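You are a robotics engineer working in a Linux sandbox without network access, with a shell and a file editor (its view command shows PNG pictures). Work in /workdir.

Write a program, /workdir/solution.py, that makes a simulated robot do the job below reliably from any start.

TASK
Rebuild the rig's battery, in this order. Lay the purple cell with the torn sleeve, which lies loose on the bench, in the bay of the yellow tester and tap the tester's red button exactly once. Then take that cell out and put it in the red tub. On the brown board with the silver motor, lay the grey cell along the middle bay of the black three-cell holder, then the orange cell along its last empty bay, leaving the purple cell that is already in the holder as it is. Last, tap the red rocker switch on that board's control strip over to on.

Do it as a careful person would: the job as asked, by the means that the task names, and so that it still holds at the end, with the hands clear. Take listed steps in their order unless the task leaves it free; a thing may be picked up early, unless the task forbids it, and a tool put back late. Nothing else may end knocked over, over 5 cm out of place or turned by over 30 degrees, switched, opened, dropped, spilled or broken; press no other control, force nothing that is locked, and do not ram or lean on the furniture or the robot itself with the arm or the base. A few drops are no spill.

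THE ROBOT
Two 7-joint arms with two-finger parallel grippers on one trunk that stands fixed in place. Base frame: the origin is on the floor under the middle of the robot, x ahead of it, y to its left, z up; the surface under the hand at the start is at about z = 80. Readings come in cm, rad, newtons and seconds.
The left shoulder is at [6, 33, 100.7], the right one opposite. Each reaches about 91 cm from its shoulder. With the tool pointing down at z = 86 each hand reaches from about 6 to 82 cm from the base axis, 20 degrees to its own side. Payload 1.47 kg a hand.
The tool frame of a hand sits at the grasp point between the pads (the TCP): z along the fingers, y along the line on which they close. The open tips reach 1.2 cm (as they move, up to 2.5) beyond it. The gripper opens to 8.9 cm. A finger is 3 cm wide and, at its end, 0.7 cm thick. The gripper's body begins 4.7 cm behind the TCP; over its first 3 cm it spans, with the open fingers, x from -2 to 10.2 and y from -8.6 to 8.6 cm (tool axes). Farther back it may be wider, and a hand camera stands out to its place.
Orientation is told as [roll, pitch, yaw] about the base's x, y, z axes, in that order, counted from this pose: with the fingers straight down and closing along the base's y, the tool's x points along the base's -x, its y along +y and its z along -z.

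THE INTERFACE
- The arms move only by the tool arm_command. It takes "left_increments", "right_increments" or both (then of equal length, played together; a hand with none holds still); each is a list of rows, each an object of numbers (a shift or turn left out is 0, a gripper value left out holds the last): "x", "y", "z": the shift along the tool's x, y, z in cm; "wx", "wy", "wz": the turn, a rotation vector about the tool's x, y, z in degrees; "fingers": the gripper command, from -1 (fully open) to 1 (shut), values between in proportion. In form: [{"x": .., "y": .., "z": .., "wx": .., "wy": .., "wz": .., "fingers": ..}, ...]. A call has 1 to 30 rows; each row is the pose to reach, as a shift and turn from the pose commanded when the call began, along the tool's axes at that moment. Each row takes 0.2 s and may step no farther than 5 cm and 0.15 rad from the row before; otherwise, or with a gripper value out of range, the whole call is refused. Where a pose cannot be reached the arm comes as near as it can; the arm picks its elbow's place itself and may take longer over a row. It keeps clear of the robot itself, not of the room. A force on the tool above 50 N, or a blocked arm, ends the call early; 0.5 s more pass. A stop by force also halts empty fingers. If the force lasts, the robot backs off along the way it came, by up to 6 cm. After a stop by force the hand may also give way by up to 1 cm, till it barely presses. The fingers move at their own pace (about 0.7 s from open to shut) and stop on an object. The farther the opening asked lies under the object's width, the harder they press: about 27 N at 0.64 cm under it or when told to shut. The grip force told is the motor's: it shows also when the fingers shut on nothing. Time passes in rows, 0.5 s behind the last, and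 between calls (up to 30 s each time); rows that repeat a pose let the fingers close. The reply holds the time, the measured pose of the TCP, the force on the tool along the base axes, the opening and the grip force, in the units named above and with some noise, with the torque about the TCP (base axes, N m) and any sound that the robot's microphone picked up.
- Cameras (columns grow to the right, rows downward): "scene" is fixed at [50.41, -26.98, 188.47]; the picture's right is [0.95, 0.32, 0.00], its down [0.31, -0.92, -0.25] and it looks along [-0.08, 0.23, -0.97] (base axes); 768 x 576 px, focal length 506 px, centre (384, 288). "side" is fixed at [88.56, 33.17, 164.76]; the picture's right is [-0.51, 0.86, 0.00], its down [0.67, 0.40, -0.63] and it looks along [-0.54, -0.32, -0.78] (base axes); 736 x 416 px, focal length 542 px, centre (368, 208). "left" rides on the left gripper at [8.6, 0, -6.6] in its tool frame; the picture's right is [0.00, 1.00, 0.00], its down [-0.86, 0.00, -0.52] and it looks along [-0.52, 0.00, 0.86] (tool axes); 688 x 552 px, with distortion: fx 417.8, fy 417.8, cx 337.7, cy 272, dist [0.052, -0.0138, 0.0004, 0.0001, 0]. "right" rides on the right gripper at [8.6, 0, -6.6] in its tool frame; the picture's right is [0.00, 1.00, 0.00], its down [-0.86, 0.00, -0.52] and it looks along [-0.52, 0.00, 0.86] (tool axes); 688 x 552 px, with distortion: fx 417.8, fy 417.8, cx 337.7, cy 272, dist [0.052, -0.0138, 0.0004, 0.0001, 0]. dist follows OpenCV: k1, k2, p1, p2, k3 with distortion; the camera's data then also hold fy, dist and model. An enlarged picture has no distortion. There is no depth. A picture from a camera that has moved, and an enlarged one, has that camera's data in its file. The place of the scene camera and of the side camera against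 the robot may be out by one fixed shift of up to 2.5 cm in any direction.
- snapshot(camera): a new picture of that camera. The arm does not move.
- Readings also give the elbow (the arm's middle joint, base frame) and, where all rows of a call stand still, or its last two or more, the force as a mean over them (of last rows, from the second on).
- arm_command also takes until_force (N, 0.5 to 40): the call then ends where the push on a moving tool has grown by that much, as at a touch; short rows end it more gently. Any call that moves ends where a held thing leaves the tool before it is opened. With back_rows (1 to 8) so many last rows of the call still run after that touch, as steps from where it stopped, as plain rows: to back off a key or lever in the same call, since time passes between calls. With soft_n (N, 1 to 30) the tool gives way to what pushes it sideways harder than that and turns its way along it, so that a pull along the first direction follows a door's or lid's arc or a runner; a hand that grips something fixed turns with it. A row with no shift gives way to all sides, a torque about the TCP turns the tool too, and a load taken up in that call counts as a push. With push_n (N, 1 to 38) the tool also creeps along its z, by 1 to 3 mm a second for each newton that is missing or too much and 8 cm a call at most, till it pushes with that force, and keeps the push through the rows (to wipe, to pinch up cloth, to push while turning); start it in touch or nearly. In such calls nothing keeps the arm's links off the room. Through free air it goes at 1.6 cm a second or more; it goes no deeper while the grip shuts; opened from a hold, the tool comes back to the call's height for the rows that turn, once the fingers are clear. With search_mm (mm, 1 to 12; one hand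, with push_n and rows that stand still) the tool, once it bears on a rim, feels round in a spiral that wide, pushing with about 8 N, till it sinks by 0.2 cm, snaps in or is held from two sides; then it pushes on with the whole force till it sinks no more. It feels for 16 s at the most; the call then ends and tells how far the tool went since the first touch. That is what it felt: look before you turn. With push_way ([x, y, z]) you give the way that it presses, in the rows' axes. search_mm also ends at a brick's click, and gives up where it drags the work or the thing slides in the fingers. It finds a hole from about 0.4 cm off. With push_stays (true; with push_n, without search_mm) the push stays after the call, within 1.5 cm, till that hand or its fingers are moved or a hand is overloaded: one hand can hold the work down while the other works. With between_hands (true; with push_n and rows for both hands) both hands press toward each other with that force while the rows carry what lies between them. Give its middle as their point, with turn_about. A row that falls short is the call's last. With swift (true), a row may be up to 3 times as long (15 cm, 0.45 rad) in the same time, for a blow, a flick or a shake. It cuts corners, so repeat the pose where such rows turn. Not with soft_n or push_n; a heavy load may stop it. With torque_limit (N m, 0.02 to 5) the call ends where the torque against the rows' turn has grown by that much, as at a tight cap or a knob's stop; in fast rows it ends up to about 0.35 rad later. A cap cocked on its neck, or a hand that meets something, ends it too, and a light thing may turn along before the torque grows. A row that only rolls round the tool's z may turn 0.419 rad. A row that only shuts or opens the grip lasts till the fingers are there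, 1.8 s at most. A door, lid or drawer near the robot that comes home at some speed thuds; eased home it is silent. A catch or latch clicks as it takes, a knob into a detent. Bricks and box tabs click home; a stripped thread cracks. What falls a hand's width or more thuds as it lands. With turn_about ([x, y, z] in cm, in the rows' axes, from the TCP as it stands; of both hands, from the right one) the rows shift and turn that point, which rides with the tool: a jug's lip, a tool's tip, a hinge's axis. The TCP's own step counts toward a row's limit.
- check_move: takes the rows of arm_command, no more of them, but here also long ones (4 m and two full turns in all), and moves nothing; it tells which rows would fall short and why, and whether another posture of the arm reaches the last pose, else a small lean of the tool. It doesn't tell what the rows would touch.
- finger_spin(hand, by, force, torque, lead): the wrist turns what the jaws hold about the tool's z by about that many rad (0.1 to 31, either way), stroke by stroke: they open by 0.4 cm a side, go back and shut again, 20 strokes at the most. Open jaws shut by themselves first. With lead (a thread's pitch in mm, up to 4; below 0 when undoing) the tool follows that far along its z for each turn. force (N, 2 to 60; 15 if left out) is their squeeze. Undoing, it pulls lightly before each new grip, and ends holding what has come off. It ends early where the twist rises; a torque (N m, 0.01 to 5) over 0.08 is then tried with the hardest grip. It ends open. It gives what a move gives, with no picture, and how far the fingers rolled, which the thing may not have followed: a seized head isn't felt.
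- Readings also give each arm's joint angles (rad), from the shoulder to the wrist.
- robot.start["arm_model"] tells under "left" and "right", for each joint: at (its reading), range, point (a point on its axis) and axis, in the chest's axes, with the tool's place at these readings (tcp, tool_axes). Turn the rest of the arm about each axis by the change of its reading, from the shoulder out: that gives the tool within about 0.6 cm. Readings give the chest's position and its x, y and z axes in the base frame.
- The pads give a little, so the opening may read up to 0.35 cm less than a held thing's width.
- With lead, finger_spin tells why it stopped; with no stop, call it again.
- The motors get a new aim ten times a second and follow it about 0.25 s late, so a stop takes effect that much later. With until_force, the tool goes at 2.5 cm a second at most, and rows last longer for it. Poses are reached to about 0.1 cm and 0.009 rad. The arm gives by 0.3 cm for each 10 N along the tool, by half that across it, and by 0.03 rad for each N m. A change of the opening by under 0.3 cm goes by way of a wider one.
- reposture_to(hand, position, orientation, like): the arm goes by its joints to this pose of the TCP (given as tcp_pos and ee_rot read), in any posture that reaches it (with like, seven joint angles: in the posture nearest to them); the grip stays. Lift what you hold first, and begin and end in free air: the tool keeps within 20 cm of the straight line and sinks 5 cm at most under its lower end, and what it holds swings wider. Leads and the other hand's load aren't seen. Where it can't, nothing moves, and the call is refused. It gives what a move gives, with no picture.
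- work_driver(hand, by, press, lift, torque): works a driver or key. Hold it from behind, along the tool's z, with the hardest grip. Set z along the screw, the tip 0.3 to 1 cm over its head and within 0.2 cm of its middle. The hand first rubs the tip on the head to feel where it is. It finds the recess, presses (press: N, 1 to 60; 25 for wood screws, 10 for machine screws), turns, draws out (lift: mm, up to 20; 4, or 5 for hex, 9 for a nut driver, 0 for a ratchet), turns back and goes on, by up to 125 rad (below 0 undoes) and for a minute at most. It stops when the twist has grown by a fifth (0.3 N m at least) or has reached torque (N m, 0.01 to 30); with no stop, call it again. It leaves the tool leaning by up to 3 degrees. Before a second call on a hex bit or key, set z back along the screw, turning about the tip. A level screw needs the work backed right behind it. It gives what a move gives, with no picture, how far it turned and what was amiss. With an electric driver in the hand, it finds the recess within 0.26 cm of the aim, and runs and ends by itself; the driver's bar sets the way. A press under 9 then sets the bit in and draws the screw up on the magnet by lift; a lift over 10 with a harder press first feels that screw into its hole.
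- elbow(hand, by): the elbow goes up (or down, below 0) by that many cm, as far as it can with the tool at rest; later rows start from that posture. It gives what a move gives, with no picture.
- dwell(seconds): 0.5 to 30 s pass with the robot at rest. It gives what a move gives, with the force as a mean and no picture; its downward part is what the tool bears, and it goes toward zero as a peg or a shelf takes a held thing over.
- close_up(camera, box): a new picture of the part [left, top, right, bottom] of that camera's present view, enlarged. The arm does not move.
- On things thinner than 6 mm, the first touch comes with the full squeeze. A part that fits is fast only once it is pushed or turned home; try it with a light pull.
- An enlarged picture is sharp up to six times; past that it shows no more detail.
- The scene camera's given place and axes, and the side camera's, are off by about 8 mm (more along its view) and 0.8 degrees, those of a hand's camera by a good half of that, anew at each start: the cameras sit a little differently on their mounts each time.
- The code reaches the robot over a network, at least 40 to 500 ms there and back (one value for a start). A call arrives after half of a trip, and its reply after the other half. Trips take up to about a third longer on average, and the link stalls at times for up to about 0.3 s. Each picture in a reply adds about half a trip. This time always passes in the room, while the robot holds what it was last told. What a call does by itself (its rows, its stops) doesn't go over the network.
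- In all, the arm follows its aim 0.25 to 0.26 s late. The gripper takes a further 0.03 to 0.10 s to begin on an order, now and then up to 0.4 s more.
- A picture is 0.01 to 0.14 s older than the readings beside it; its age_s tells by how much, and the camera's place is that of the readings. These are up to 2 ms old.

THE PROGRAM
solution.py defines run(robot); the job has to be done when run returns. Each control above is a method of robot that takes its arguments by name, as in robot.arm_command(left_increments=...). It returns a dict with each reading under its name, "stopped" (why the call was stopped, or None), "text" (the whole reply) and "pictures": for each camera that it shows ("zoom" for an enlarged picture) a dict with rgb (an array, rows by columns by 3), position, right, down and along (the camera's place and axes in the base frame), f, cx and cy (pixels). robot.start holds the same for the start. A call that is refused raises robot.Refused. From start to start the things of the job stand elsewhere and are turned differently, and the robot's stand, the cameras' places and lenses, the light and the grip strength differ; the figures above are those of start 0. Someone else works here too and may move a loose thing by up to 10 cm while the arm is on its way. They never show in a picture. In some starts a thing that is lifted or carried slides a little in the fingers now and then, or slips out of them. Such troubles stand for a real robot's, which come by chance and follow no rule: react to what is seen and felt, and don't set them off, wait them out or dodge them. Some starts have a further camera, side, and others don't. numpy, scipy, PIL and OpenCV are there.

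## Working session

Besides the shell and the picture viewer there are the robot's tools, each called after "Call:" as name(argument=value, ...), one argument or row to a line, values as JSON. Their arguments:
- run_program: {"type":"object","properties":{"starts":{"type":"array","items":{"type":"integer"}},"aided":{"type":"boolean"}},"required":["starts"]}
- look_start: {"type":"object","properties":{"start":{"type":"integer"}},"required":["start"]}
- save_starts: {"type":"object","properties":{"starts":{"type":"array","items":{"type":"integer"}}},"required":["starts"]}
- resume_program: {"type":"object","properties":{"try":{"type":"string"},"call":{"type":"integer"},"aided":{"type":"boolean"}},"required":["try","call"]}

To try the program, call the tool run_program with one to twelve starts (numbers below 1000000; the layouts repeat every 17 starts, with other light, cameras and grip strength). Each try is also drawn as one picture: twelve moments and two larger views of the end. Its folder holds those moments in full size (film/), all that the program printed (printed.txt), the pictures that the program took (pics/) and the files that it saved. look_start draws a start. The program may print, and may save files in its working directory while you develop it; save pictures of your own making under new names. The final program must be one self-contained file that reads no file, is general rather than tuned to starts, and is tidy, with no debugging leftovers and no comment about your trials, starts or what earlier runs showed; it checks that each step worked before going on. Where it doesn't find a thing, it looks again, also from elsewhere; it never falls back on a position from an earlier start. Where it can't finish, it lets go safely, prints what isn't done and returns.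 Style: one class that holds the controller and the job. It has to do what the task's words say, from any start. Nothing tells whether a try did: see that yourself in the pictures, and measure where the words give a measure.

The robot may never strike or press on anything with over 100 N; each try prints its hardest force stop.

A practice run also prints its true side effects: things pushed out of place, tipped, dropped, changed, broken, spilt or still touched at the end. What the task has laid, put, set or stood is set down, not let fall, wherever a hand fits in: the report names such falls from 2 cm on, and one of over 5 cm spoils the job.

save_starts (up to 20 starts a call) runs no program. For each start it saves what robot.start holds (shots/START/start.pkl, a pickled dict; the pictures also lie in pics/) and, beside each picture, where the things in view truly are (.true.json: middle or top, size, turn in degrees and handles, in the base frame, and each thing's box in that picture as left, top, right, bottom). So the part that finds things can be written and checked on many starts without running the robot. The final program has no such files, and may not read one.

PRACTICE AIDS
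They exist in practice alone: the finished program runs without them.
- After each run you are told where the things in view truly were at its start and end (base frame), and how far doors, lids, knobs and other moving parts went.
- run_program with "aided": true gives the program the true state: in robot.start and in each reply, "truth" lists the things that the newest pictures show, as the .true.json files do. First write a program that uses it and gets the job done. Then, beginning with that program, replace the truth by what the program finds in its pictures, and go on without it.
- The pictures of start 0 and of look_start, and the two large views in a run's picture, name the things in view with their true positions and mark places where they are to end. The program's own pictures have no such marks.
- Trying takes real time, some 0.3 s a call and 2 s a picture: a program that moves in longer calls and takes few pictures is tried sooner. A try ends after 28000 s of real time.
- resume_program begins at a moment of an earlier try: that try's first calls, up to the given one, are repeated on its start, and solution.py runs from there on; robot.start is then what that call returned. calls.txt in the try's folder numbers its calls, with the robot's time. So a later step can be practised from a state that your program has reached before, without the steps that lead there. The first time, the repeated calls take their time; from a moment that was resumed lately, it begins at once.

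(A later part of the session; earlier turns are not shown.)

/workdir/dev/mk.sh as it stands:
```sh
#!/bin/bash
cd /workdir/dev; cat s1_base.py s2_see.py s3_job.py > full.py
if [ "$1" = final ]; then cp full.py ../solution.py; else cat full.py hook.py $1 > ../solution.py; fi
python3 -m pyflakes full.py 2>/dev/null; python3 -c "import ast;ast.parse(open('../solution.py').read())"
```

```bash
cd /workdir/dev; cat s3_job.py | tail -n +421; cat hook.py inj.py
```

```text
        if name in self.laid:
            self.use(self.nearer_hand(bay.centre))
        else:
            if not self.pick_up(name, bay):
                self.put_aside()
                self.pick_up(name, bay)
            for place in lane(self.aim[self.hand][0]) if lane else ():
                self.travel(at_height(place, CARRY_HEIGHT), self.aim[self.hand][1])
            self.lay_in(self.view_bay(station, bay_of))
        self.seat(name, self.view_laid(name, station, bay_of))
        self.view_laid(name, station, bay_of)

    def lever_out(self, bay):
        """Takes the cell out of the tester, which would come along if it were simply lifted.

        The fingertips hold the tester down by its walls and rock back, raising the plus end.
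        """
        way, plus = self.easier_way(bay), heading(bay.yaw)
        axes = upright(facing(bay, way))
        grasp = at_height(on(bay, [-LEVER_SHIFT, 0, 0]), BENCH + TESTER_WALL + TIP)
        self.travel(grasp + 1.6 * UP, axes, opening=2.4)
        self.settle(grasp + 1.6 * UP, axes)
        if abs(self.touch(2.2, 3.0) - grasp[2]) > 0.3:
            self.shift(2.6 * UP)
            self.seat(TORN, self.view_laid(TORN, "tester", tester_bay))
            raise RuntimeError("the fingers did not come down beside the cell")
        self.grip()
        place, axes = self.pose(self.hand)
        pivot = place + TIP * axes[:, 2] - FINGER_HALF_WIDTH * plus
        rocks = [turn(np.cross(plus, UP), angle) for angle in np.linspace(0, 0.32, 9)]
        self.move(*[(pivot + rock @ (place - pivot) - 1.1 * UP, rock @ axes) for rock in rocks], pace=0.3)
        self.shift(3.0 * UP, pace=0.5)
        if self.opening() < 1.4:
            raise RuntimeError(f"the {TORN} did not come out of the tester")
        self.laid.remove(TORN)
        self.held = Record(name=TORN, way=way)
        self.move((at_height(place, CARRY_HEIGHT), axes))

    def tap(self, top, axes):
        """Presses once with shut fingers and comes straight back. Tells how far down it stopped."""
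        start = top + (TIP + 0.9) * UP
        self.travel(start + 2.0 * UP, axes, opening=0.0)
        self.settle(start, axes)
        poses = [(start - depth * UP, axes) for depth in np.r_[np.arange(0.2, 1.9, 0.2), 0.6, -0.6]]
        self.play(poses, until_force=6.0, back_rows=2)
        return start[2] + 1.5 - self.pose(self.hand)[0][2]

    # The steps

    def prepare(self):
        for hand in OUTWARD:
            self.stow(hand)
        self.overview += self.survey()

    def calibrate(self, hand):
        """Learns how a hand's camera sits on its mount by viewing the tester from several sides."""
        tester = self.locate("tester")
        self.use(hand)
        views, testers = [], []
        for side, pitch in ((1.4, 0.0), (0.0, 0.45), (0.0, -0.1), (-1.4, 0.0)):
            def viewpoint(tester):
                middle = on(tester, [0, 2, 2])
                yaw = bearing(middle - self.shoulder[hand]) + OUTWARD[hand] * side
                axes = leaning(upright(yaw), heading(yaw), pitch)
                place = middle - axes @ (CAMERA_IN_TOOL + 20 * CAMERA_AXES[:, 2])
                while not self.reaches(hand, place, axes):
                    place -= heading(bearing(middle - self.shoulder[hand]))
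                return place, axes

            testers.append(self.home_in("tester", viewpoint, FULL_OPENING))
            views.append(self.view)
        mount, tester, agreement = camera_mount(views, testers)
        if agreement < 0.7:
            raise RuntimeError("the views of the tester disagree")
        self.mounts[hand], self.known["tester"] = mount, tester

    def test_cell(self):
        """Taps the button, and never again once a tap has been heard or felt, or shows."""
        if self.hand is None:
            self.use(self.nearer_hand(self.locate("tester").centre))
        self.view_bay("tester", tester_bay)
        tester = self.known["tester"]
        if self.tapped or shows_result(self.view, tester):
            return
        axes = upright(facing(tester, self.easier_way(tester)))
        depth = self.tap(on(tester, TESTER_BUTTON), axes)
        self.tapped = "click" in self.reading["text"] or -0.1 < depth < 0.3
        self.view_bay("tester", tester_bay)
        if not (shows_result(self.view, self.known["tester"]) or self.tapped):
            raise RuntimeError("the tap missed the button")

    def over_tub(self, tub):
        yaw = facing(tub, self.easier_way(tub))
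        if self.held:
            place = at_height(tub.centre - self.held.way * 1.4 * heading(yaw), CARRY_HEIGHT)
        else:
            place = at_height(tub.centre, CRUISE_HEIGHT + 3)
        outward = heading(bearing(place - self.shoulder[self.hand]))
        for lean in np.arange(0, 0.4, 0.02):
            axes = leaning(upright(yaw), outward, lean)
            if self.reaches(self.hand, place, axes):
                break
        return place, axes

    def tub_has_cell(self):
        self.use(self.nearer_hand(self.locate("tub").centre))
        tub = self.home_in("tub", self.over_tub)
        plan = plan_view(self.view, 1.5, 0.1, tub.centre, 8.0)
        purple = coloured(plan, "purple")
        return share(plan, purple, tub.centre, tub.yaw, (-5.5, 5.5, -4.5, 4.5)) > 0.03

    def bin_cell(self):
        tub = self.locate("tub")
        if TORN in self.laid:
            self.locate("tester")
            self.use(self.nearer_hand(tub.centre))
            self.lever_out(self.view_laid(TORN, "tester", tester_bay))
        elif self.tub_has_cell():
            return
        else:
            self.pick_up(TORN, tub)
        self.move(self.over_tub(self.home_in("tub", self.over_tub)))
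        self.set_down()
        if not self.tub_has_cell():
            self.expect(TORN, tub.centre)
            raise RuntimeError(f"the {TORN} is not in the tub")

    def fill_holder(self, name, index):
        holder = self.locate("holder")

        def lane(start):
            """Places that lead round the control strip, over the bare bench in front of the board."""
            along, across, _ = (start - holder.centre) @ turn(UP, holder.yaw)
            front = BOARD_FRONT + 4.0
            return on(holder, [[along, front, 0], [0, front, 0]][int(across > front):])

        self.fill(name, "holder", partial(holder_bay, index), lane)

    def switch_on(self):
        """The rocker's side for on is the one toward the back of the board."""
        holder = self.locate("holder")
        hint = on(holder, ROCKER_HINT)
        self.finders["rocker"] = partial(see_rockers, near=hint, reach=12.0)
        self.expect("rocker", hint)
        self.use(self.nearer_hand(self.locate("rocker").centre))
        axes = upright(holder.yaw)

        def viewpoint(rocker):
            return at_height(rocker.centre - 2.5 * heading(holder.yaw), CRUISE_HEIGHT), axes

        rocker = self.home_in("rocker", viewpoint, 0.0)
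        if not lamp_is_lit(self.view, rocker):
            self.tap(rocker.centre + 0.9 * heading(holder.yaw - np.pi / 2), axes)
            rocker = self.home_in("rocker", viewpoint)
        if not lamp_is_lit(self.view, rocker):
            raise RuntimeError("the lamp beside the rocker stays dark")

    def recover(self):
        """Puts a held cell down on the bench, lets go and draws the arm back."""
        if self.hand is None:
            return
        if self.held:
            self.put_aside()
        elif 1.4 < self.opening() < 2.3:
            self.set_fingers(2.6)
        place, axes = self.pose(self.hand)
        self.move((at_height(place, max(place[2], CRUISE_HEIGHT)), axes))
        place, axes = self.aim[self.hand]
        self.move((place + (self.lookout(self.hand, 0)[0] - place) * 0.5, axes))
        self.stow(self.hand)
        self.hand = None

    def attempt(self, step, tries):
        for _ in range(tries):
            try:
                step()
                return True
            except (RuntimeError, self.robot.Refused) as trouble:
                print(f"Setback: {trouble}")
                if step != self.recover:
                    self.attempt(self.recover, 3)
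        return False

    def run(self):
        steps = [
            ("look over the bench", self.prepare),
            *((f"gauge the {hand} camera", partial(self.calibrate, hand)) for hand in OUTWARD),
            ("lay the torn cell in the tester", partial(self.fill, TORN, "tester", tester_bay)),
            ("tap the tester's button", self.test_cell),
            ("put the torn cell in the tub", self.bin_cell),
            ("lay the grey cell in the middle bay", partial(self.fill_holder, GREY, 1)),
            ("lay the orange cell in the last bay", partial(self.fill_holder, ORANGE, 2)),
            ("switch the rocker on", self.switch_on),
        ]
        for index, (_, step) in enumerate(steps):
            if not self.attempt(step, 7):
                print("Not done: " + "; ".join(name for name, _ in steps[index:]))
                return
        self.attempt(partial(self.use, None), 2)
        print("Done.")


def run(robot):
    BatteryJob(robot).run()


# ---- development logging ----
import pickle as _pk, time as _tm
np.set_printoptions(suppress=True, precision=2, linewidth=200)
_LOG = []
import builtins as _b
_T = open('trace.txt', 'w')
def print(*a):
    _b.print(*a, file=_T, flush=True)
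    if str(a[0]).startswith(('Setback', 'Not done', 'Done')): _b.print(*a)
def _fmt(v):
    if isinstance(v, Record):
        return '{' + ' '.join(f'{k}={_fmt(np.degrees(x) if k in ("yaw","pitch") else x)}' for k, x in vars(v).items() if k in ('centre', 'yaw', 'pitch', 'score', 'parts', 'ring', 'outline')) + '}'
    if isinstance(v, (float, np.floating)): return f'{v:.2f}'
    if isinstance(v, tuple): return '(' + ', '.join(_fmt(x) for x in v) + ')'
    if isinstance(v, np.ndarray) and v.ndim == 2: return 'R'
    if callable(v): return ''
    return str(v)
_Q = []
def _wrap(name):
    f = getattr(BatteryJob, name)
    def g(self, *a, **k):
        r = f(self, *a, **k)
        print(f"[{self.reading['time_s']:.0f}s #{len(_LOG)} {(self.hand or '-')[0]}] {name}", ' '.join(_fmt(x) for x in a if isinstance(x, (str, float))), '->', _fmt(r))
        return r
    setattr(BatteryJob, name, g)
for _n in ('look_down_on', 'home_in', 'measure_grip', 'touch', 'press', 'tap', 'put_aside', 'straighten'): _wrap(_n)
def _wrapf(name):
    f = globals()[name]
    def g(*a, **k):
        r = f(*a, **k); print('     ', name, _fmt(r) if name != 'camera_mount' else (r[0][:3], np.degrees(r[0][3:]), _fmt(r[1]), round(r[2], 2))); return r
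    globals()[name] = g
for _n in ('camera_mount', 'shows_result', 'lamp_is_lit', 'lies_in', 'see_held_cell'): _wrapf(_n)
_SNAP = [None]
_T2 = open('cells.txt', 'w')
_N = [0]; _REPLIES = []; REPLAY = None
class _Proxy:
    def __init__(self, r):
        self._r = r; self._old = []; self.start = r.start; self.Refused = r.Refused
        if REPLAY:
            old = _pk.load(open(f'/workdir/runs/{REPLAY[0]}/replies.pkl', 'rb'))
            self.start = old[0]; self._old = old[1:REPLAY[1] + 1]
        _REPLIES.append(self.start)
    def __getattr__(self, n):
        def call(**k):
            _N[0] += 1
            r = self._old.pop(0) if self._old else getattr(self._r, n)(**k)
            _REPLIES.append(r)
            if n == 'snapshot': _SNAP[0] = r
            return r
        return call
_look = BatteryJob.look
def _look2(self, camera):
    v = _look(self, camera)
    snap = _SNAP[0]
    T = snap.get('truth') or []
    T = T['things'] if isinstance(T, dict) else T
    _LOG.append(dict(camera=camera, pic=snap['pictures'][camera], white=self.whites[camera], eye=v.given_eye, mount=self.mounts.get(camera), pose=self.pose(camera) if camera in OUTWARD else None, held=self.held and (self.held.name, self.held.way), truth={t['name']: t for t in T}, known={k: (t.centre, t.yaw) for k, t in self.known.items()}))
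    return v
BatteryJob.look = _look2
_play = BatteryJob.play
def _play2(self, poses, opening=None, **o):
    try:
        return _play(self, poses, opening, **o)
    finally:
        r = self.reading; h = self.hand; F = np.array(r[h + '_ft_force'])
        ex = [l for l in r['text'].split('\n') if l.startswith('heard')]
        q = np.array(r[h + '_joint angles']); _Q.append((r['time_s'], h, q, np.array(r[h + '_tcp_pos']), np.array(r[h + '_elbow']), F, r['text'] if r['stopped'] or 'back_rows' in o else ''))
        if np.linalg.norm(F) > 4 or ex: print('        F', F, r[h + '_tcp_pos'], ex or '')
        T = r.get('truth') or []
        T = T['things'] if isinstance(T, dict) else T
        p, ax = self.pose(h)
        near = [t for t in T if 'lithium' in t['name'] and 'centre' in t and np.linalg.norm(np.array(t['centre']) - p) < 9]
        _b.print(f"c{_N[0]} {r['time_s']:.1f}s {h[0]} tcp {p} gap {r[h + '_finger_gap']:.2f} F {F}", *[f"| {t['name'][:6]} {t['centre']} yaw {t['yaw']} z {t['foot_top_z']} tool {(np.array(t['centre']) - p) @ ax}" for t in near if t['name'][:6] != 'purple'], file=_T2, flush=True)
BatteryJob.play = _play2
def run(robot):
    t = _tm.process_time()
    try: BatteryJob(_Proxy(robot)).run()
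    finally:
        _pk.dump(_LOG, open('log.pkl', 'wb')); _pk.dump(_Q, open('q.pkl', 'wb')); _pk.dump(_REPLIES, open('replies.pkl', 'wb')); print('cpu', round(_tm.process_time() - t))

# ---- development: injected slips ----
SEED = 0
_rng = [None]; _left = [None]; _cur = [None]; _count = {}
_play3 = BatteryJob.play
def _play4(self, poses, opening=None, **o):
    if _rng[0] is None:
        _rng[0] = np.random.default_rng(SEED + int(self.robot.start['pictures']['scene']['rgb'].sum()))
    if self.held is not _cur[0]:
        _cur[0] = self.held; _left[0] = None
        if self.held:
            key = (self.held.name, self.tapped)
            _count[key] = _count.get(key, 0) + 1
            if _count[key] == 1: _left[0] = int(_rng[0].integers(*SLIP_ROWS.get(key, (3, 24))))
    if _left[0] is not None and self.held and 'until_force' not in o:
        if _left[0] < len(poses):
            k = _left[0]; _left[0] = None
            origin, frame = self.aim[self.hand]; rows = []
            for j, (place, axes) in enumerate((poses + poses[-1:] * 2)[:k + 2]):
                values = np.r_[(place - origin) @ frame, np.degrees(twist(frame, axes))]
                rows.append(dict(zip(("x", "y", "z", "wx", "wy", "wz"), values.tolist())))
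                if j >= k: rows[-1]['fingers'] = 1 - 2 * 2.6 / FULL_OPENING
            r = self.robot.arm_command(**{f"{self.hand}_increments": rows})
            self.reading = r; self.aim[self.hand] = self.pose(self.hand)
            print('Setback (injected) slip of', self.held.name, 'at', self.pose(self.hand)[0])
            return _play3(self, [self.aim[self.hand]] * 4, 0.0)
        _left[0] -= len(poses)
    return _play3(self, poses, opening, **o)
BatteryJob.play = _play4
SLIP_ROWS = {}
```

```bash
cd /workdir/dev; ./mk.sh inj.py; ls /workdir/runs | tail -5
```

```text
023_start7
024_start0
024_start13
024_start3
024_start9
```

Call:
run_program(
  starts=[0,3,9,13],
  aided=true,
)

```text
start 0: the program ran to its end; ended at 442 s after 213 calls; force stops 0; side effects: none; picture: runs/025_start0/film.png
truly, at the start (base frame, cm): lithium cell with the torn sleeve middle [40.2, 13.4, 80.9], turned -123.0 degrees; tester bay top [48.0, -16.8, 81.3], turned -90.0 degrees; test button middle [44.1, -19.9, 82.3], slid to -0.0 (shut 0.0, open 0.2); spent cell tub middle [35.8, -45.1, 82.0], turned -19.0 degrees; grey lithium cell middle [48.6, 22.0, 80.9], turned 59.0 degrees; centre holder bay top [69.6, -2.8, 80.4], turned -88.0 degrees; orange lithium cell middle [35.0, 30.4, 80.9], turned 76.0 degrees; front holder bay top [67.6, -2.4, 80.4], turned -88.0 degrees; load switch middle [58.8, 20.0, 82.4], turned to -12.0 degrees (shut -12.0, open 12.0); cell tester middle [45.4, -17.0, 81.5], turned -90.0 degrees; tester bay spring middle [48.0, -20.2, 82.2], slid to -0.16 (shut -0.2, open 0.1); charge switch middle [58.8, 15.5, 82.4], turned to -12.0 degrees (shut -12.0, open 12.0); speed dial middle [58.8, 10.5, 82.9], turned to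 0.0 degrees (shut 0.0, open 240.0); fibreboard offcut middle [58.0, 35.0, 80.1], turned -20.0 degrees; fan test button middle [58.8, 4.8, 82.5], slid to -0.0 (shut 0.0, open 0.2); battery board middle [64.0, 8.5, 82.2], turned -90.0 degrees
truly, at the end (base frame, cm): lithium cell with the torn sleeve middle [35.6, -46.6, 81.1], turned -18.0 degrees; tester bay top [48.0, -17.3, 81.3], turned -89.0 degrees; test button middle [44.2, -20.5, 82.3], slid to -0.0 (shut 0.0, open 0.2); spent cell tub middle [35.8, -45.1, 82.0], turned -19.0 degrees; grey lithium cell middle [69.5, -3.0, 81.4], turned -88.0 degrees; centre holder bay top [69.5, -3.0, 80.4], turned -88.0 degrees; orange lithium cell middle [67.6, -2.6, 81.4], turned 92.0 degrees; front holder bay top [67.5, -2.6, 80.4], turned -88.0 degrees; load switch middle [58.9, 19.8, 82.4], turned to 12.0 degrees (shut -12.0, open 12.0); cap middle [41.5, -70.0, 92.9], turned -90.0 degrees; bottle of rinse water middle [41.5, -70.0, 86.8], turned -90.0 degrees; fibreboard offcut middle [58.0, 35.0, 80.1], turned -20.0 degrees; cell tester middle [45.5, -17.6, 81.5], turned -89.0 degrees; flux cleaning toothbrush middle [32.5, -75.0, 80.8], turned -82.0 degrees; fibreboard mounting pad middle [59.0, -26.5, 80.3], turned -98.0 degrees; wired circuit board middle [66.0, 50.0, 81.0], turned -84.0 degrees
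truly, parts that move: test button slides from 0 (shut) to 2 (open) mm: -0 at the start, -0 to -0 on the way, -0 at the end; load switch turns from -12 (shut) to 12 (open) degrees: -12 at the start, -12 to 12 on the way, 12 at the end; tester bay spring slides from -2 (shut) to 1 (open) mm: -1.6 at the start, -1.6 to 1 on the way, -1.6 at the end; charge switch turns from -12 (shut) to 12 (open) degrees: -12 at the start, -12 to -12 on the way, -12 at the end; speed dial turns from 0 (shut) to 240 (open) degrees: 0 at the start, 0 to 0 on the way, 0 at the end; fan test button slides from 0 (shut) to 2 (open) mm: -0 at the start, -0 to -0 on the way, -0 at the end; front holder bay spring slides from -2 (shut) to 1 (open) mm: -1.6 at the start, -1.6 to -0.1 on the way, -0.1 at the end; centre holder bay spring slides from -2 (shut) to 1 (open) mm: -1.6 at the start, -1.6 to -0.1 on the way, -0.1 at the end
Setback (injected) slip of torn cell at [46.8  -8.58 87.81]
Setback: the torn cell slipped out of the fingers
Setback (injected) slip of torn cell at [ 34.54 -44.63  87.9 ]
Setback: the torn cell slipped out of the fingers
Setback (injected) slip of grey cell at [51.02 -3.02 87.77]
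Setback: the grey cell slipped out of the fingers
Setback (injected) slip of orange cell at [51.26 -2.78 87.93]
Setback: the orange cell slipped out of the fingers
Done.

start 3: the program ran to its end; ended at 588 s after 240 calls; force stops 0; side effects: none; picture: runs/025_start3/film.png
truly, at the start (base frame, cm): lithium cell with the torn sleeve middle [54.3, -8.9, 80.9], turned 138.0 degrees; tester bay top [43.0, -11.8, 81.3], turned -90.0 degrees; test button middle [39.1, -14.9, 82.3], slid to -0.0 (shut 0.0, open 0.2); spent cell tub middle [31.2, -29.6, 82.0], turned 19.0 degrees; grey lithium cell middle [33.4, -6.6, 80.9], turned 86.0 degrees; centre holder bay top [64.6, 2.2, 80.4], turned -88.0 degrees; orange lithium cell middle [34.9, 36.1, 80.9], turned -153.0 degrees; front holder bay top [62.6, 2.6, 80.4], turned -88.0 degrees; load switch middle [53.8, 25.0, 82.4], turned to -12.0 degrees (shut -12.0, open 12.0); tester bay spring middle [43.0, -15.2, 82.2], slid to -0.16 (shut -0.2, open 0.1); cell tester middle [40.4, -12.0, 81.5], turned -90.0 degrees; speed dial middle [53.8, 15.5, 82.9], turned to 0.0 degrees (shut 0.0, open 240.0); charge switch middle [53.8, 20.5, 82.4], turned to -12.0 degrees (shut -12.0, open 12.0); fibreboard mounting pad middle [54.0, -21.5, 80.3], turned -98.0 degrees; fan test button middle [53.8, 9.8, 82.5], slid to -0.0 (shut 0.0, open 0.2); battery board middle [59.0, 13.5, 82.2], turned -90.0 degrees
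truly, at the end (base frame, cm): lithium cell with the torn sleeve middle [30.4, -30.1, 81.1], turned 19.0 degrees; tester bay top [42.9, -11.9, 81.3], turned -87.0 degrees; test button middle [39.2, -15.2, 82.3], slid to -0.0 (shut 0.0, open 0.2); spent cell tub middle [31.2, -29.6, 82.0], turned 19.0 degrees; grey lithium cell middle [64.6, 2.2, 81.4], turned -88.0 degrees; centre holder bay top [64.5, 2.2, 80.4], turned -88.0 degrees; orange lithium cell middle [62.6, 2.6, 81.4], turned 92.0 degrees; front holder bay top [62.5, 2.6, 80.4], turned -88.0 degrees; load switch middle [53.8, 25.0, 82.4], turned to 12.0 degrees (shut -12.0, open 12.0); bottle of rinse water middle [36.5, -65.0, 86.8], turned -90.0 degrees; fibreboard offcut middle [53.0, 40.0, 80.1], turned -20.0 degrees; flux cleaning toothbrush middle [27.5, -70.0, 80.8], turned -82.0 degrees; fibreboard offcut middle [60.0, 38.8, 80.1], turned 20.0 degrees; charge switch middle [53.8, 20.5, 82.4], turned to -12.0 degrees (shut -12.0, open 12.0); lab beaker middle [38.0, -75.5, 84.7], turned -90.0 degrees; heatproof board middle [61.0, 54.0, 80.2], turned -90.0 degrees
truly, parts that move: test button slides from 0 (shut) to 2 (open) mm: -0 at the start, -0 to -0 on the way, -0 at the end; load switch turns from -12 (shut) to 12 (open) degrees: -12 at the start, -12 to 12 on the way, 12 at the end; tester bay spring slides from -2 (shut) to 1 (open) mm: -1.6 at the start, -1.6 to 1 on the way, -1.6 at the end; speed dial turns from 0 (shut) to 240 (open) degrees: 0 at the start, 0 to 0 on the way, 0 at the end; charge switch turns from -12 (shut) to 12 (open) degrees: -12 at the start, -12 to -12 on the way, -12 at the end; fan test button slides from 0 (shut) to 2 (open) mm: -0 at the start, -0 to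 -0 on the way, -0 at the end; front holder bay spring slides from -2 (shut) to 1 (open) mm: -1.6 at the start, -1.6 to -0.1 on the way, -0.1 at the end; centre holder bay spring slides from -2 (shut) to 1 (open) mm: -1.6 at the start, -1.6 to -0.1 on the way, -0.1 at the end
Setback (injected) slip of torn cell at [ 43.19 -12.47  87.57]
Setback: the torn cell slipped out of the fingers
Setback (injected) slip of torn cell at [ 40.98 -15.91  87.88]
Setback: the torn cell slipped out of the fingers
Setback (injected) slip of grey cell at [46.18  2.2  87.89]
Setback: the grey cell slipped out of the fingers
Setback (injected) slip of orange cell at [46.88  1.92 87.79]
Setback: the orange cell slipped out of the fingers
Done.

start 9: the program ran to its end; ended at 590 s after 255 calls; force stops 0; side effects: none; picture: runs/025_start9/film.png
truly, at the start (base frame, cm): lithium cell with the torn sleeve middle [40.0, 15.6, 80.9], turned -60.0 degrees; tester bay top [48.0, -16.8, 81.3], turned -90.0 degrees; test button middle [44.1, -19.9, 82.3], slid to -0.0 (shut 0.0, open 0.2); spent cell tub middle [47.3, -55.2, 82.0], turned 132.0 degrees; grey lithium cell middle [32.8, 9.2, 80.9], turned -15.0 degrees; centre holder bay top [69.6, -2.8, 80.4], turned -88.0 degrees; orange lithium cell middle [47.2, 32.1, 80.9], turned 9.0 degrees; front holder bay top [67.6, -2.4, 80.4], turned -88.0 degrees; load switch middle [58.8, 20.0, 82.4], turned to -12.0 degrees (shut -12.0, open 12.0); cell tester middle [45.4, -17.0, 81.5], turned -90.0 degrees; tester bay spring middle [48.0, -20.2, 82.2], slid to -0.16 (shut -0.2, open 0.1); speed dial middle [58.8, 10.5, 82.9], turned to 0.0 degrees (shut 0.0, open 240.0); charge switch middle [58.8, 15.5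, 82.4], turned to -12.0 degrees (shut -12.0, open 12.0); fan test button middle [58.8, 4.8, 82.5], slid to -0.0 (shut 0.0, open 0.2); battery board middle [64.0, 8.5, 82.2], turned -90.0 degrees; red motor wire middle [65.7, 4.3, 83.8]
truly, at the end (base frame, cm): lithium cell with the torn sleeve middle [47.7, -55.7, 81.1], turned 132.0 degrees; tester bay top [48.2, -17.0, 81.3], turned -92.0 degrees; test button middle [44.2, -20.0, 82.3], slid to -0.0 (shut 0.0, open 0.2); spent cell tub middle [47.3, -55.2, 82.0], turned 132.0 degrees; grey lithium cell middle [33.4, 9.1, 80.9], turned -15.0 degrees; centre holder bay top [69.6, -2.8, 80.4], turned -88.0 degrees; orange lithium cell middle [47.2, 32.1, 80.9], turned 9.0 degrees; front holder bay top [67.6, -2.4, 80.4], turned -88.0 degrees; load switch middle [58.8, 20.0, 82.4], turned to -12.0 degrees (shut -12.0, open 12.0); cap middle [41.5, -70.0, 92.9], turned -90.0 degrees; bottle of rinse water middle [41.5, -70.0, 86.8], turned -90.0 degrees; tester bay spring middle [48.0, -20.5, 82.2], slid to -0.16 (shut -0.2, open 0.1); fibreboard offcut middle [58.0, 35.0, 80.1], turned -20.0 degrees; cell tester middle [45.6, -17.2, 81.5], turned -92.0 degrees; flux cleaning toothbrush middle [32.5, -75.0, 80.8], turned -82.0 degrees; fibreboard mounting pad middle [59.0, -26.5, 80.3], turned -98.0 degrees
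truly, parts that move: test button slides from 0 (shut) to 2 (open) mm: -0 at the start, -0 to -0 on the way, -0 at the end; load switch turns from -12 (shut) to 12 (open) degrees: -12 at the start, -12 to -12 on the way, -12 at the end; tester bay spring slides from -2 (shut) to 1 (open) mm: -1.6 at the start, -1.6 to 0.9 on the way, -1.6 at the end; speed dial turns from 0 (shut) to 240 (open) degrees: 0 at the start, 0 to 0 on the way, 0 at the end; charge switch turns from -12 (shut) to 12 (open) degrees: -12 at the start, -12 to -12 on the way, -12 at the end; fan test button slides from 0 (shut) to 2 (open) mm: -0 at the start, -0 to -0 on the way, -0 at the end; front holder bay spring slides from -2 (shut) to 1 (open) mm: -1.6 at the start, -1.6 to -1.6 on the way, -1.6 at the end; centre holder bay spring slides from -2 (shut) to 1 (open) mm: -1.6 at the start, -1.6 to -1.6 on the way, -1.6 at the end
Setback (injected) slip of torn cell at [42.03  7.7  87.84]
Setback: the torn cell slipped out of the fingers
Setback (injected) slip of torn cell at [ 47.01 -42.33  87.81]
Setback: the torn cell slipped out of the fingers
Setback (injected) slip of grey cell at [48.69 -1.27 87.73]
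Setback: the grey cell slipped out of the fingers
Setback: the right arm stopped: out of reach
Setback: a place is out of the right arm's reach
Setback: a place is out of the right arm's reach
Setback: a place is out of the right arm's reach
Setback: a place is out of the right arm's reach
Setback: a place is out of the right arm's reach
Not done: lay the grey cell in the middle bay; lay the orange cell in the last bay; switch the rocker on

start 13: the program ran to its end; ended at 483 s after 234 calls; force stops 0; side effects: none; picture: runs/025_start13/film.png
truly, at the start (base frame, cm): lithium cell with the torn sleeve middle [27.8, 8.5, 80.9], turned -58.0 degrees; tester bay top [48.0, -11.8, 81.3], turned -90.0 degrees; test button middle [44.1, -14.9, 82.3], slid to -0.0 (shut 0.0, open 0.2); spent cell tub middle [55.0, -32.9, 82.0], turned -26.0 degrees; grey lithium cell middle [42.8, 16.9, 80.9], turned 71.0 degrees; centre holder bay top [69.6, 2.2, 80.4], turned -88.0 degrees; orange lithium cell middle [41.3, 34.6, 80.9], turned 9.0 degrees; front holder bay top [67.6, 2.6, 80.4], turned -88.0 degrees; load switch middle [58.8, 25.0, 82.4], turned to -12.0 degrees (shut -12.0, open 12.0); tester bay spring middle [48.0, -15.2, 82.2], slid to -0.16 (shut -0.2, open 0.1); cell tester middle [45.4, -12.0, 81.5], turned -90.0 degrees; speed dial middle [58.8, 15.5, 82.9], turned to 0.0 degrees (shut 0.0, open 240.0); charge switch middle [58.8, 20.5, 82.4], turned to -12.0 degrees (shut -12.0, open 12.0); fan test button middle [58.8, 9.8, 82.5], slid to -0.0 (shut 0.0, open 0.2); battery board middle [64.0, 13.5, 82.2], turned -90.0 degrees; red motor wire middle [65.7, 9.3, 83.8]
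truly, at the end (base frame, cm): lithium cell with the torn sleeve middle [54.5, -32.3, 81.1], turned -14.0 degrees; tester bay top [48.1, -12.1, 81.3], turned -91.0 degrees; test button middle [44.2, -15.2, 82.3], slid to -0.0 (shut 0.0, open 0.2); spent cell tub middle [55.0, -32.9, 82.0], turned -26.0 degrees; grey lithium cell middle [69.7, 2.2, 81.4], turned -87.0 degrees; centre holder bay top [69.7, 2.2, 80.4], turned -88.0 degrees; orange lithium cell middle [67.7, 2.6, 81.4], turned 92.0 degrees; front holder bay top [67.7, 2.6, 80.4], turned -88.0 degrees; load switch middle [58.9, 25.0, 82.4], turned to 12.0 degrees (shut -12.0, open 12.0); cap middle [41.5, -65.0, 92.9], turned -90.0 degrees; bottle of rinse water middle [41.5, -65.0, 86.8], turned -90.0 degrees; fibreboard offcut middle [58.0, 40.0, 80.1], turned -20.0 degrees; flux cleaning toothbrush middle [32.5, -70.0, 80.8], turned -82.0 degrees; lab beaker middle [43.0, -75.5, 84.7], turned -90.0 degrees; fibreboard offcut middle [65.0, 38.8, 80.1], turned 20.0 degrees; charge switch middle [58.8, 20.5, 82.4], turned to -12.0 degrees (shut -12.0, open 12.0)
truly, parts that move: test button slides from 0 (shut) to 2 (open) mm: -0 at the start, -0 to -0 on the way, -0 at the end; load switch turns from -12 (shut) to 12 (open) degrees: -12 at the start, -12 to 12 on the way, 12 at the end; tester bay spring slides from -2 (shut) to 1 (open) mm: -1.6 at the start, -1.6 to 0.9 on the way, -1.6 at the end; speed dial turns from 0 (shut) to 240 (open) degrees: 0 at the start, 0 to 0 on the way, 0 at the end; charge switch turns from -12 (shut) to 12 (open) degrees: -12 at the start, -12 to -12 on the way, -12 at the end; fan test button slides from 0 (shut) to 2 (open) mm: -0 at the start, -0 to -0 on the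 way, -0 at the end; front holder bay spring slides from -2 (shut) to 1 (open) mm: -1.6 at the start, -1.6 to -0.1 on the way, -0.1 at the end; motor shaft turns from 0 (shut) to 360 (open) degrees: 0 at the start, 0 to 0 on the way, 0 at the end
Setback (injected) slip of torn cell at [30.22  6.33 87.94]
Setback: the torn cell slipped out of the fingers
Setback (injected) slip of torn cell at [ 53.82 -32.34  87.71]
Setback: the torn cell slipped out of the fingers
Setback (injected) slip of grey cell at [51.14  1.99 87.72]
Setback: the grey cell slipped out of the fingers
Setback (injected) slip of orange cell at [50.04  4.37 88.04]
Setback: the orange cell slipped out of the fingers
Done.
```

```bash
cd /workdir/runs/025_start9; tail -60 trace.txt; tail -30 cells.txt; tail -30 calls.txt
```

```text
      see_held_cell {centre=[0.71 0.   2.14] pitch=0.65 score=0.55}
[156s #19 l] measure_grip  -> {centre=[0.71 0.   2.14] pitch=0.65 score=0.55}
        F [-2.6  1.5 12.2] [48.01, -17.45, 84.58] 
[180s #20 l] home_in tester 0.90 -> {centre=[ 48.03 -17.05  80.  ] yaw=89.58 score=1.27}
      lies_in True
[185s #20 l] touch 3.40 9.00 -> 85.40
[186s #20 l] press 0.00 -> 0.02
[189s #21 l] home_in tester 0.90 -> {centre=[ 48.05 -17.03  80.  ] yaw=89.58 score=1.28}
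      lies_in True
[191s #22 l] home_in tester 0.90 -> {centre=[ 48.05 -17.05  80.  ] yaw=89.50 score=1.27}
      shows_result False
        F [0.1 0.  0.2] [44.06, -19.85, 87.27] ['heard: click']
[199s #22 l] tap  -> 0.16
[202s #23 l] home_in tester 0.90 -> {centre=[ 48.03 -17.03  80.  ] yaw=89.58 score=1.27}
      shows_result False
[214s #24 r] look_down_on tub -> {centre=[ 47.3  -55.24  80.  ] yaw=131.99 score=1.60}
[222s #25 r] home_in tester 0.90 -> {centre=[ 48.06 -16.98  80.  ] yaw=90.00 score=1.35}
      lies_in True
[231s #25 r] touch 2.20 3.00 -> 84.46
        F [-5.   1.  18.6] [48.27, -19.27, 84.9] 
Setback (injected) slip of torn cell at [ 47.01 -42.33  87.81]
Setback: the torn cell slipped out of the fingers
[255s #26 r] home_in tub -> {centre=[ 47.32 -55.22  80.  ] yaw=131.86 score=1.62}
[263s #27 r] look_down_on torn cell -> {centre=[ 49.25 -43.18  80.92] yaw=11.82 outline=0.56 ring=0.76 score=1.97}
[270s #28 r] home_in torn cell 3.20 -> {centre=[ 49.12 -43.12  80.92] yaw=11.54 outline=0.56 ring=0.60 score=1.87}
[287s #29 r] home_in tub -> {centre=[ 47.27 -55.2   80.  ] yaw=131.99 score=1.52}
[294s #29 r] touch 3.02 3.00 -> 83.38
[299s #30 r] home_in tub -> {centre=[ 47.31 -55.2   80.  ] yaw=131.93 score=1.62}
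[312s #31 l] look_down_on grey cell -> {centre=[32.91  9.7  80.92] yaw=-15.08 outline=0.35 ring=0.52 score=2.59}
[327s #32 r] home_in grey cell 3.20 -> {centre=[32.74  9.23 80.92] yaw=-14.72 outline=0.52 ring=0.71 score=2.76}
Setback (injected) slip of grey cell at [48.69 -1.27 87.73]
Setback: the grey cell slipped out of the fingers
[365s #33 r] look_down_on grey cell -> {centre=[45.19  0.09 80.92] yaw=-14.03 outline=0.47 ring=0.77 score=1.92}
[373s #34 r] home_in grey cell 3.20 -> {centre=[45.18  0.14 80.92] yaw=-14.23 outline=0.50 ring=0.85 score=1.98}
[398s #36 r] look_down_on holder -> {centre=[71.56 -2.92 81.4 ] yaw=-87.54 outline=0.55 ring=0.58 score=2.24}
Setback: the right arm stopped: out of reach
[411s #36 r] touch 3.02 3.00 -> 83.23
[414s #36 r] put_aside  -> None
[425s #37 r] home_in grey cell 3.20 -> {centre=[33.53  9.09 80.92] yaw=-14.62 outline=0.49 ring=0.85 score=2.96}
Setback: a place is out of the right arm's reach
[443s #37 r] touch 3.02 3.00 -> 83.22
[446s #37 r] put_aside  -> None
[459s #38 r] home_in grey cell 3.20 -> {centre=[33.41  9.03 80.92] yaw=-14.69 outline=0.51 ring=0.85 score=2.98}
Setback: a place is out of the right arm's reach
[479s #38 r] touch 3.02 3.00 -> 83.24
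[482s #38 r] put_aside  -> None
[493s #39 r] home_in grey cell 3.20 -> {centre=[33.53  9.   80.92] yaw=-14.95 outline=0.48 ring=0.85 score=2.88}
Setback: a place is out of the right arm's reach
[513s #39 r] touch 3.02 3.00 -> 83.23
[516s #39 r] put_aside  -> None
[528s #40 r] home_in grey cell 3.20 -> {centre=[33.57  9.03 80.92] yaw=-14.80 outline=0.49 ring=0.85 score=2.74}
Setback: a place is out of the right arm's reach
[546s #40 r] touch 3.02 3.00 -> 83.25
[549s #40 r] put_aside  -> None
[561s #41 r] home_in grey cell 3.20 -> {centre=[33.43  9.14 80.92] yaw=-14.32 outline=0.49 ring=0.84 score=2.71}
Setback: a place is out of the right arm's reach
[580s #41 r] touch 3.02 3.00 -> 83.11
[583s #41 r] put_aside  -> None
Not done: lay the grey cell in the middle bay; lay the orange cell in the last bay; switch the rocker on
cpu 64
c221 520.4s r tcp [ 33.28 -17.54  98.94] gap 3.21 F [0.1 0.2 0.6]
c223 527.5s r tcp [31.83  9.47 89.79] gap 3.21 F [-0.5 -0.1 -0.1]
c225 530.8s r tcp [32.64  9.2  84.99] gap 3.21 F [-0.6  0.6 -0.3] | grey l [33.6, 9.0, 80.9] yaw -15.0 z [79.9, 81.9] tool [ 0.97 -0.07  4.09]
c226 533.2s r tcp [32.67  9.21 83.  ] gap 3.21 F [-0.6  1.   0. ] | grey l [33.6, 9.0, 80.9] yaw -15.0 z [79.9, 81.9] tool [ 0.95 -0.04  2.1 ]
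c227 534.3s r tcp [32.67  9.21 83.01] gap 3.21 F [-0.1  0.  -0.3] | grey l [33.6, 9.0, 80.9] yaw -15.0 z [79.9, 81.9] tool [ 0.95 -0.04  2.11]
c228 535.5s r tcp [32.84  9.16 83.22] gap 3.21 F [-0.3  0.7 -0.6] | grey l [33.6, 9.0, 80.9] yaw -15.0 z [79.9, 81.9] tool [ 0.78 -0.04  2.32]
c229 537.5s r tcp [32.85  9.17 83.23] gap 1.80 F [-0.4  0.4 -0.2] | grey l [33.6, 9.0, 80.9] yaw -15.0 z [79.9, 81.9] tool [ 0.77 -0.02  2.33]
c230 539.3s r tcp [32.88  9.21 87.82] gap 1.80 F [ 0.1  0.  -0.2] | grey l [33.6, 9.0, 85.5] yaw -15.0 z [84.5, 86.5] tool [0.75 0.02 2.32]
c231 540.9s r tcp [32.78  9.19 87.91] gap 1.80 F [ 0.3 -0.2 -0.7] | grey l [33.5, 9.0, 85.6] yaw -14.0 z [84.5, 86.6] tool [0.74 0.01 2.31]
c232 543.1s r tcp [32.77  9.31 85.37] gap 1.80 F [-0.6  0.3 -0.5] | grey l [33.5, 9.1, 83.0] yaw -14.0 z [82.0, 84.1] tool [0.76 0.03 2.37]
c233 545.8s r tcp [32.69  9.28 83.25] gap 1.80 F [-0.4  0.7  0.8] | grey l [33.4, 9.1, 80.9] yaw -14.0 z [79.9, 81.9] tool [0.73 0.   2.35]
c234 547.6s r tcp [32.79  9.29 83.24] gap 3.20 F [-0.3  0.6 -0.2] | grey l [33.4, 9.1, 80.9] yaw -14.0 z [79.9, 81.9] tool [0.64 0.04 2.34]
c235 549.2s r tcp [32.78  9.32 89.96] gap 3.20 F [ 1.4 -0.2  0.9]
c236 550.3s r tcp [32.88  9.31 89.95] gap 3.20 F [ 0.  -0.4  0. ]
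c237 553.3s r tcp [ 33.38 -17.32  99.07] gap 3.20 F [-0.3  0.   0.4]
c239 560.6s r tcp [31.82  9.41 89.74] gap 3.20 F [ 0.  -0.7  0.1] | grey l [33.4, 9.1, 80.9] yaw -14.0 z [79.9, 81.9] tool [ 1.63 -0.12  8.84]
c241 563.8s r tcp [32.39  9.32 84.83] gap 3.20 F [ 0.4 -0.5 -0.2] | grey l [33.4, 9.1, 80.9] yaw -14.0 z [79.9, 81.9] tool [ 1.04 -0.05  3.93]
c242 566.2s r tcp [32.54  9.29 82.91] gap 3.20 F [-0.9  0.  -0.7] | grey l [33.4, 9.1, 80.9] yaw -14.0 z [79.9, 81.9] tool [ 0.88 -0.03  2.01]
c243 567.4s r tcp [32.54  9.3  82.93] gap 3.20 F [ 0.2 -0.8  0.5] | grey l [33.4, 9.1, 80.9] yaw -14.0 z [79.9, 81.9] tool [ 0.89 -0.02  2.03]
c244 568.5s r tcp [32.78  9.25 83.23] gap 3.20 F [ 0.   0.5 -0.1] | grey l [33.4, 9.1, 80.9] yaw -14.0 z [79.9, 81.9] tool [ 0.64 -0.02  2.33]
c245 569.7s r tcp [32.75  9.34 83.09] gap 3.20 F [-0.1  0.   0.1] | grey l [33.4, 9.1, 80.9] yaw -14.0 z [79.9, 81.9] tool [0.7  0.08 2.19]
c246 571.5s r tcp [32.74  9.34 83.09] gap 1.80 F [-0.2 -0.4  0.6] | grey l [33.5, 9.2, 80.9] yaw -14.0 z [79.9, 81.9] tool [ 0.76 -0.04  2.19]
c247 573.2s r tcp [32.62  9.35 87.93] gap 1.80 F [ 0.  -0.5 -0.9] | grey l [33.4, 9.2, 85.7] yaw -14.0 z [84.7, 86.7] tool [ 0.78 -0.03  2.23]
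c248 574.8s r tcp [32.63  9.27 87.98] gap 1.80 F [-0.8 -0.5 -0.7] | grey l [33.3, 9.1, 85.8] yaw -15.0 z [84.7, 86.8] tool [ 0.68 -0.01  2.18]
c249 577.0s r tcp [32.69  9.25 85.44] gap 1.80 F [ 0.   0.2 -0.1] | grey l [33.4, 9.1, 83.2] yaw -15.0 z [82.2, 84.3] tool [ 0.71 -0.04  2.24]
c250 579.9s r tcp [32.71  9.28 83.11] gap 1.80 F [-0.6  0.1  0.1] | grey l [33.4, 9.1, 80.9] yaw -15.0 z [79.9, 81.9] tool [ 0.7  -0.    2.21]
c251 581.8s r tcp [32.71  9.28 83.11] gap 3.19 F [-0.7 -0.9  0. ] | grey l [33.4, 9.1, 80.9] yaw -15.0 z [79.9, 81.9] tool [ 0.7  -0.    2.21]
c252 583.4s r tcp [32.69  9.17 89.94] gap 3.19 F [-0.4  0.   0.4]
c253 584.7s r tcp [32.72  9.09 89.92] gap 3.19 F [1.1 0.2 0.9]
c254 587.7s r tcp [ 33.27 -17.55  99.02] gap 3.19 F [-0.6 -0.8  0.3]
226 533.2 s arm_command
227 534.3 s arm_command
228 535.5 s arm_command
229 537.5 s arm_command
230 539.3 s arm_command
231 540.9 s arm_command
232 543.1 s arm_command
233 545.8 s arm_command
234 547.6 s arm_command
235 549.2 s arm_command
236 550.3 s arm_command
237 553.3 s arm_command
238 555.1 s reposture_to
239 560.6 s arm_command
240 560.9 s snapshot
241 563.8 s arm_command
242 566.2 s arm_command
243 567.4 s arm_command
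244 568.5 s arm_command
245 569.7 s arm_command
246 571.5 s arm_command
247 573.2 s arm_command
248 574.8 s arm_command
249 577.0 s arm_command
250 579.9 s arm_command
251 581.8 s arm_command
252 583.4 s arm_command
253 584.7 s arm_command
254 587.7 s arm_command
255 590.2 s reposture_to
```

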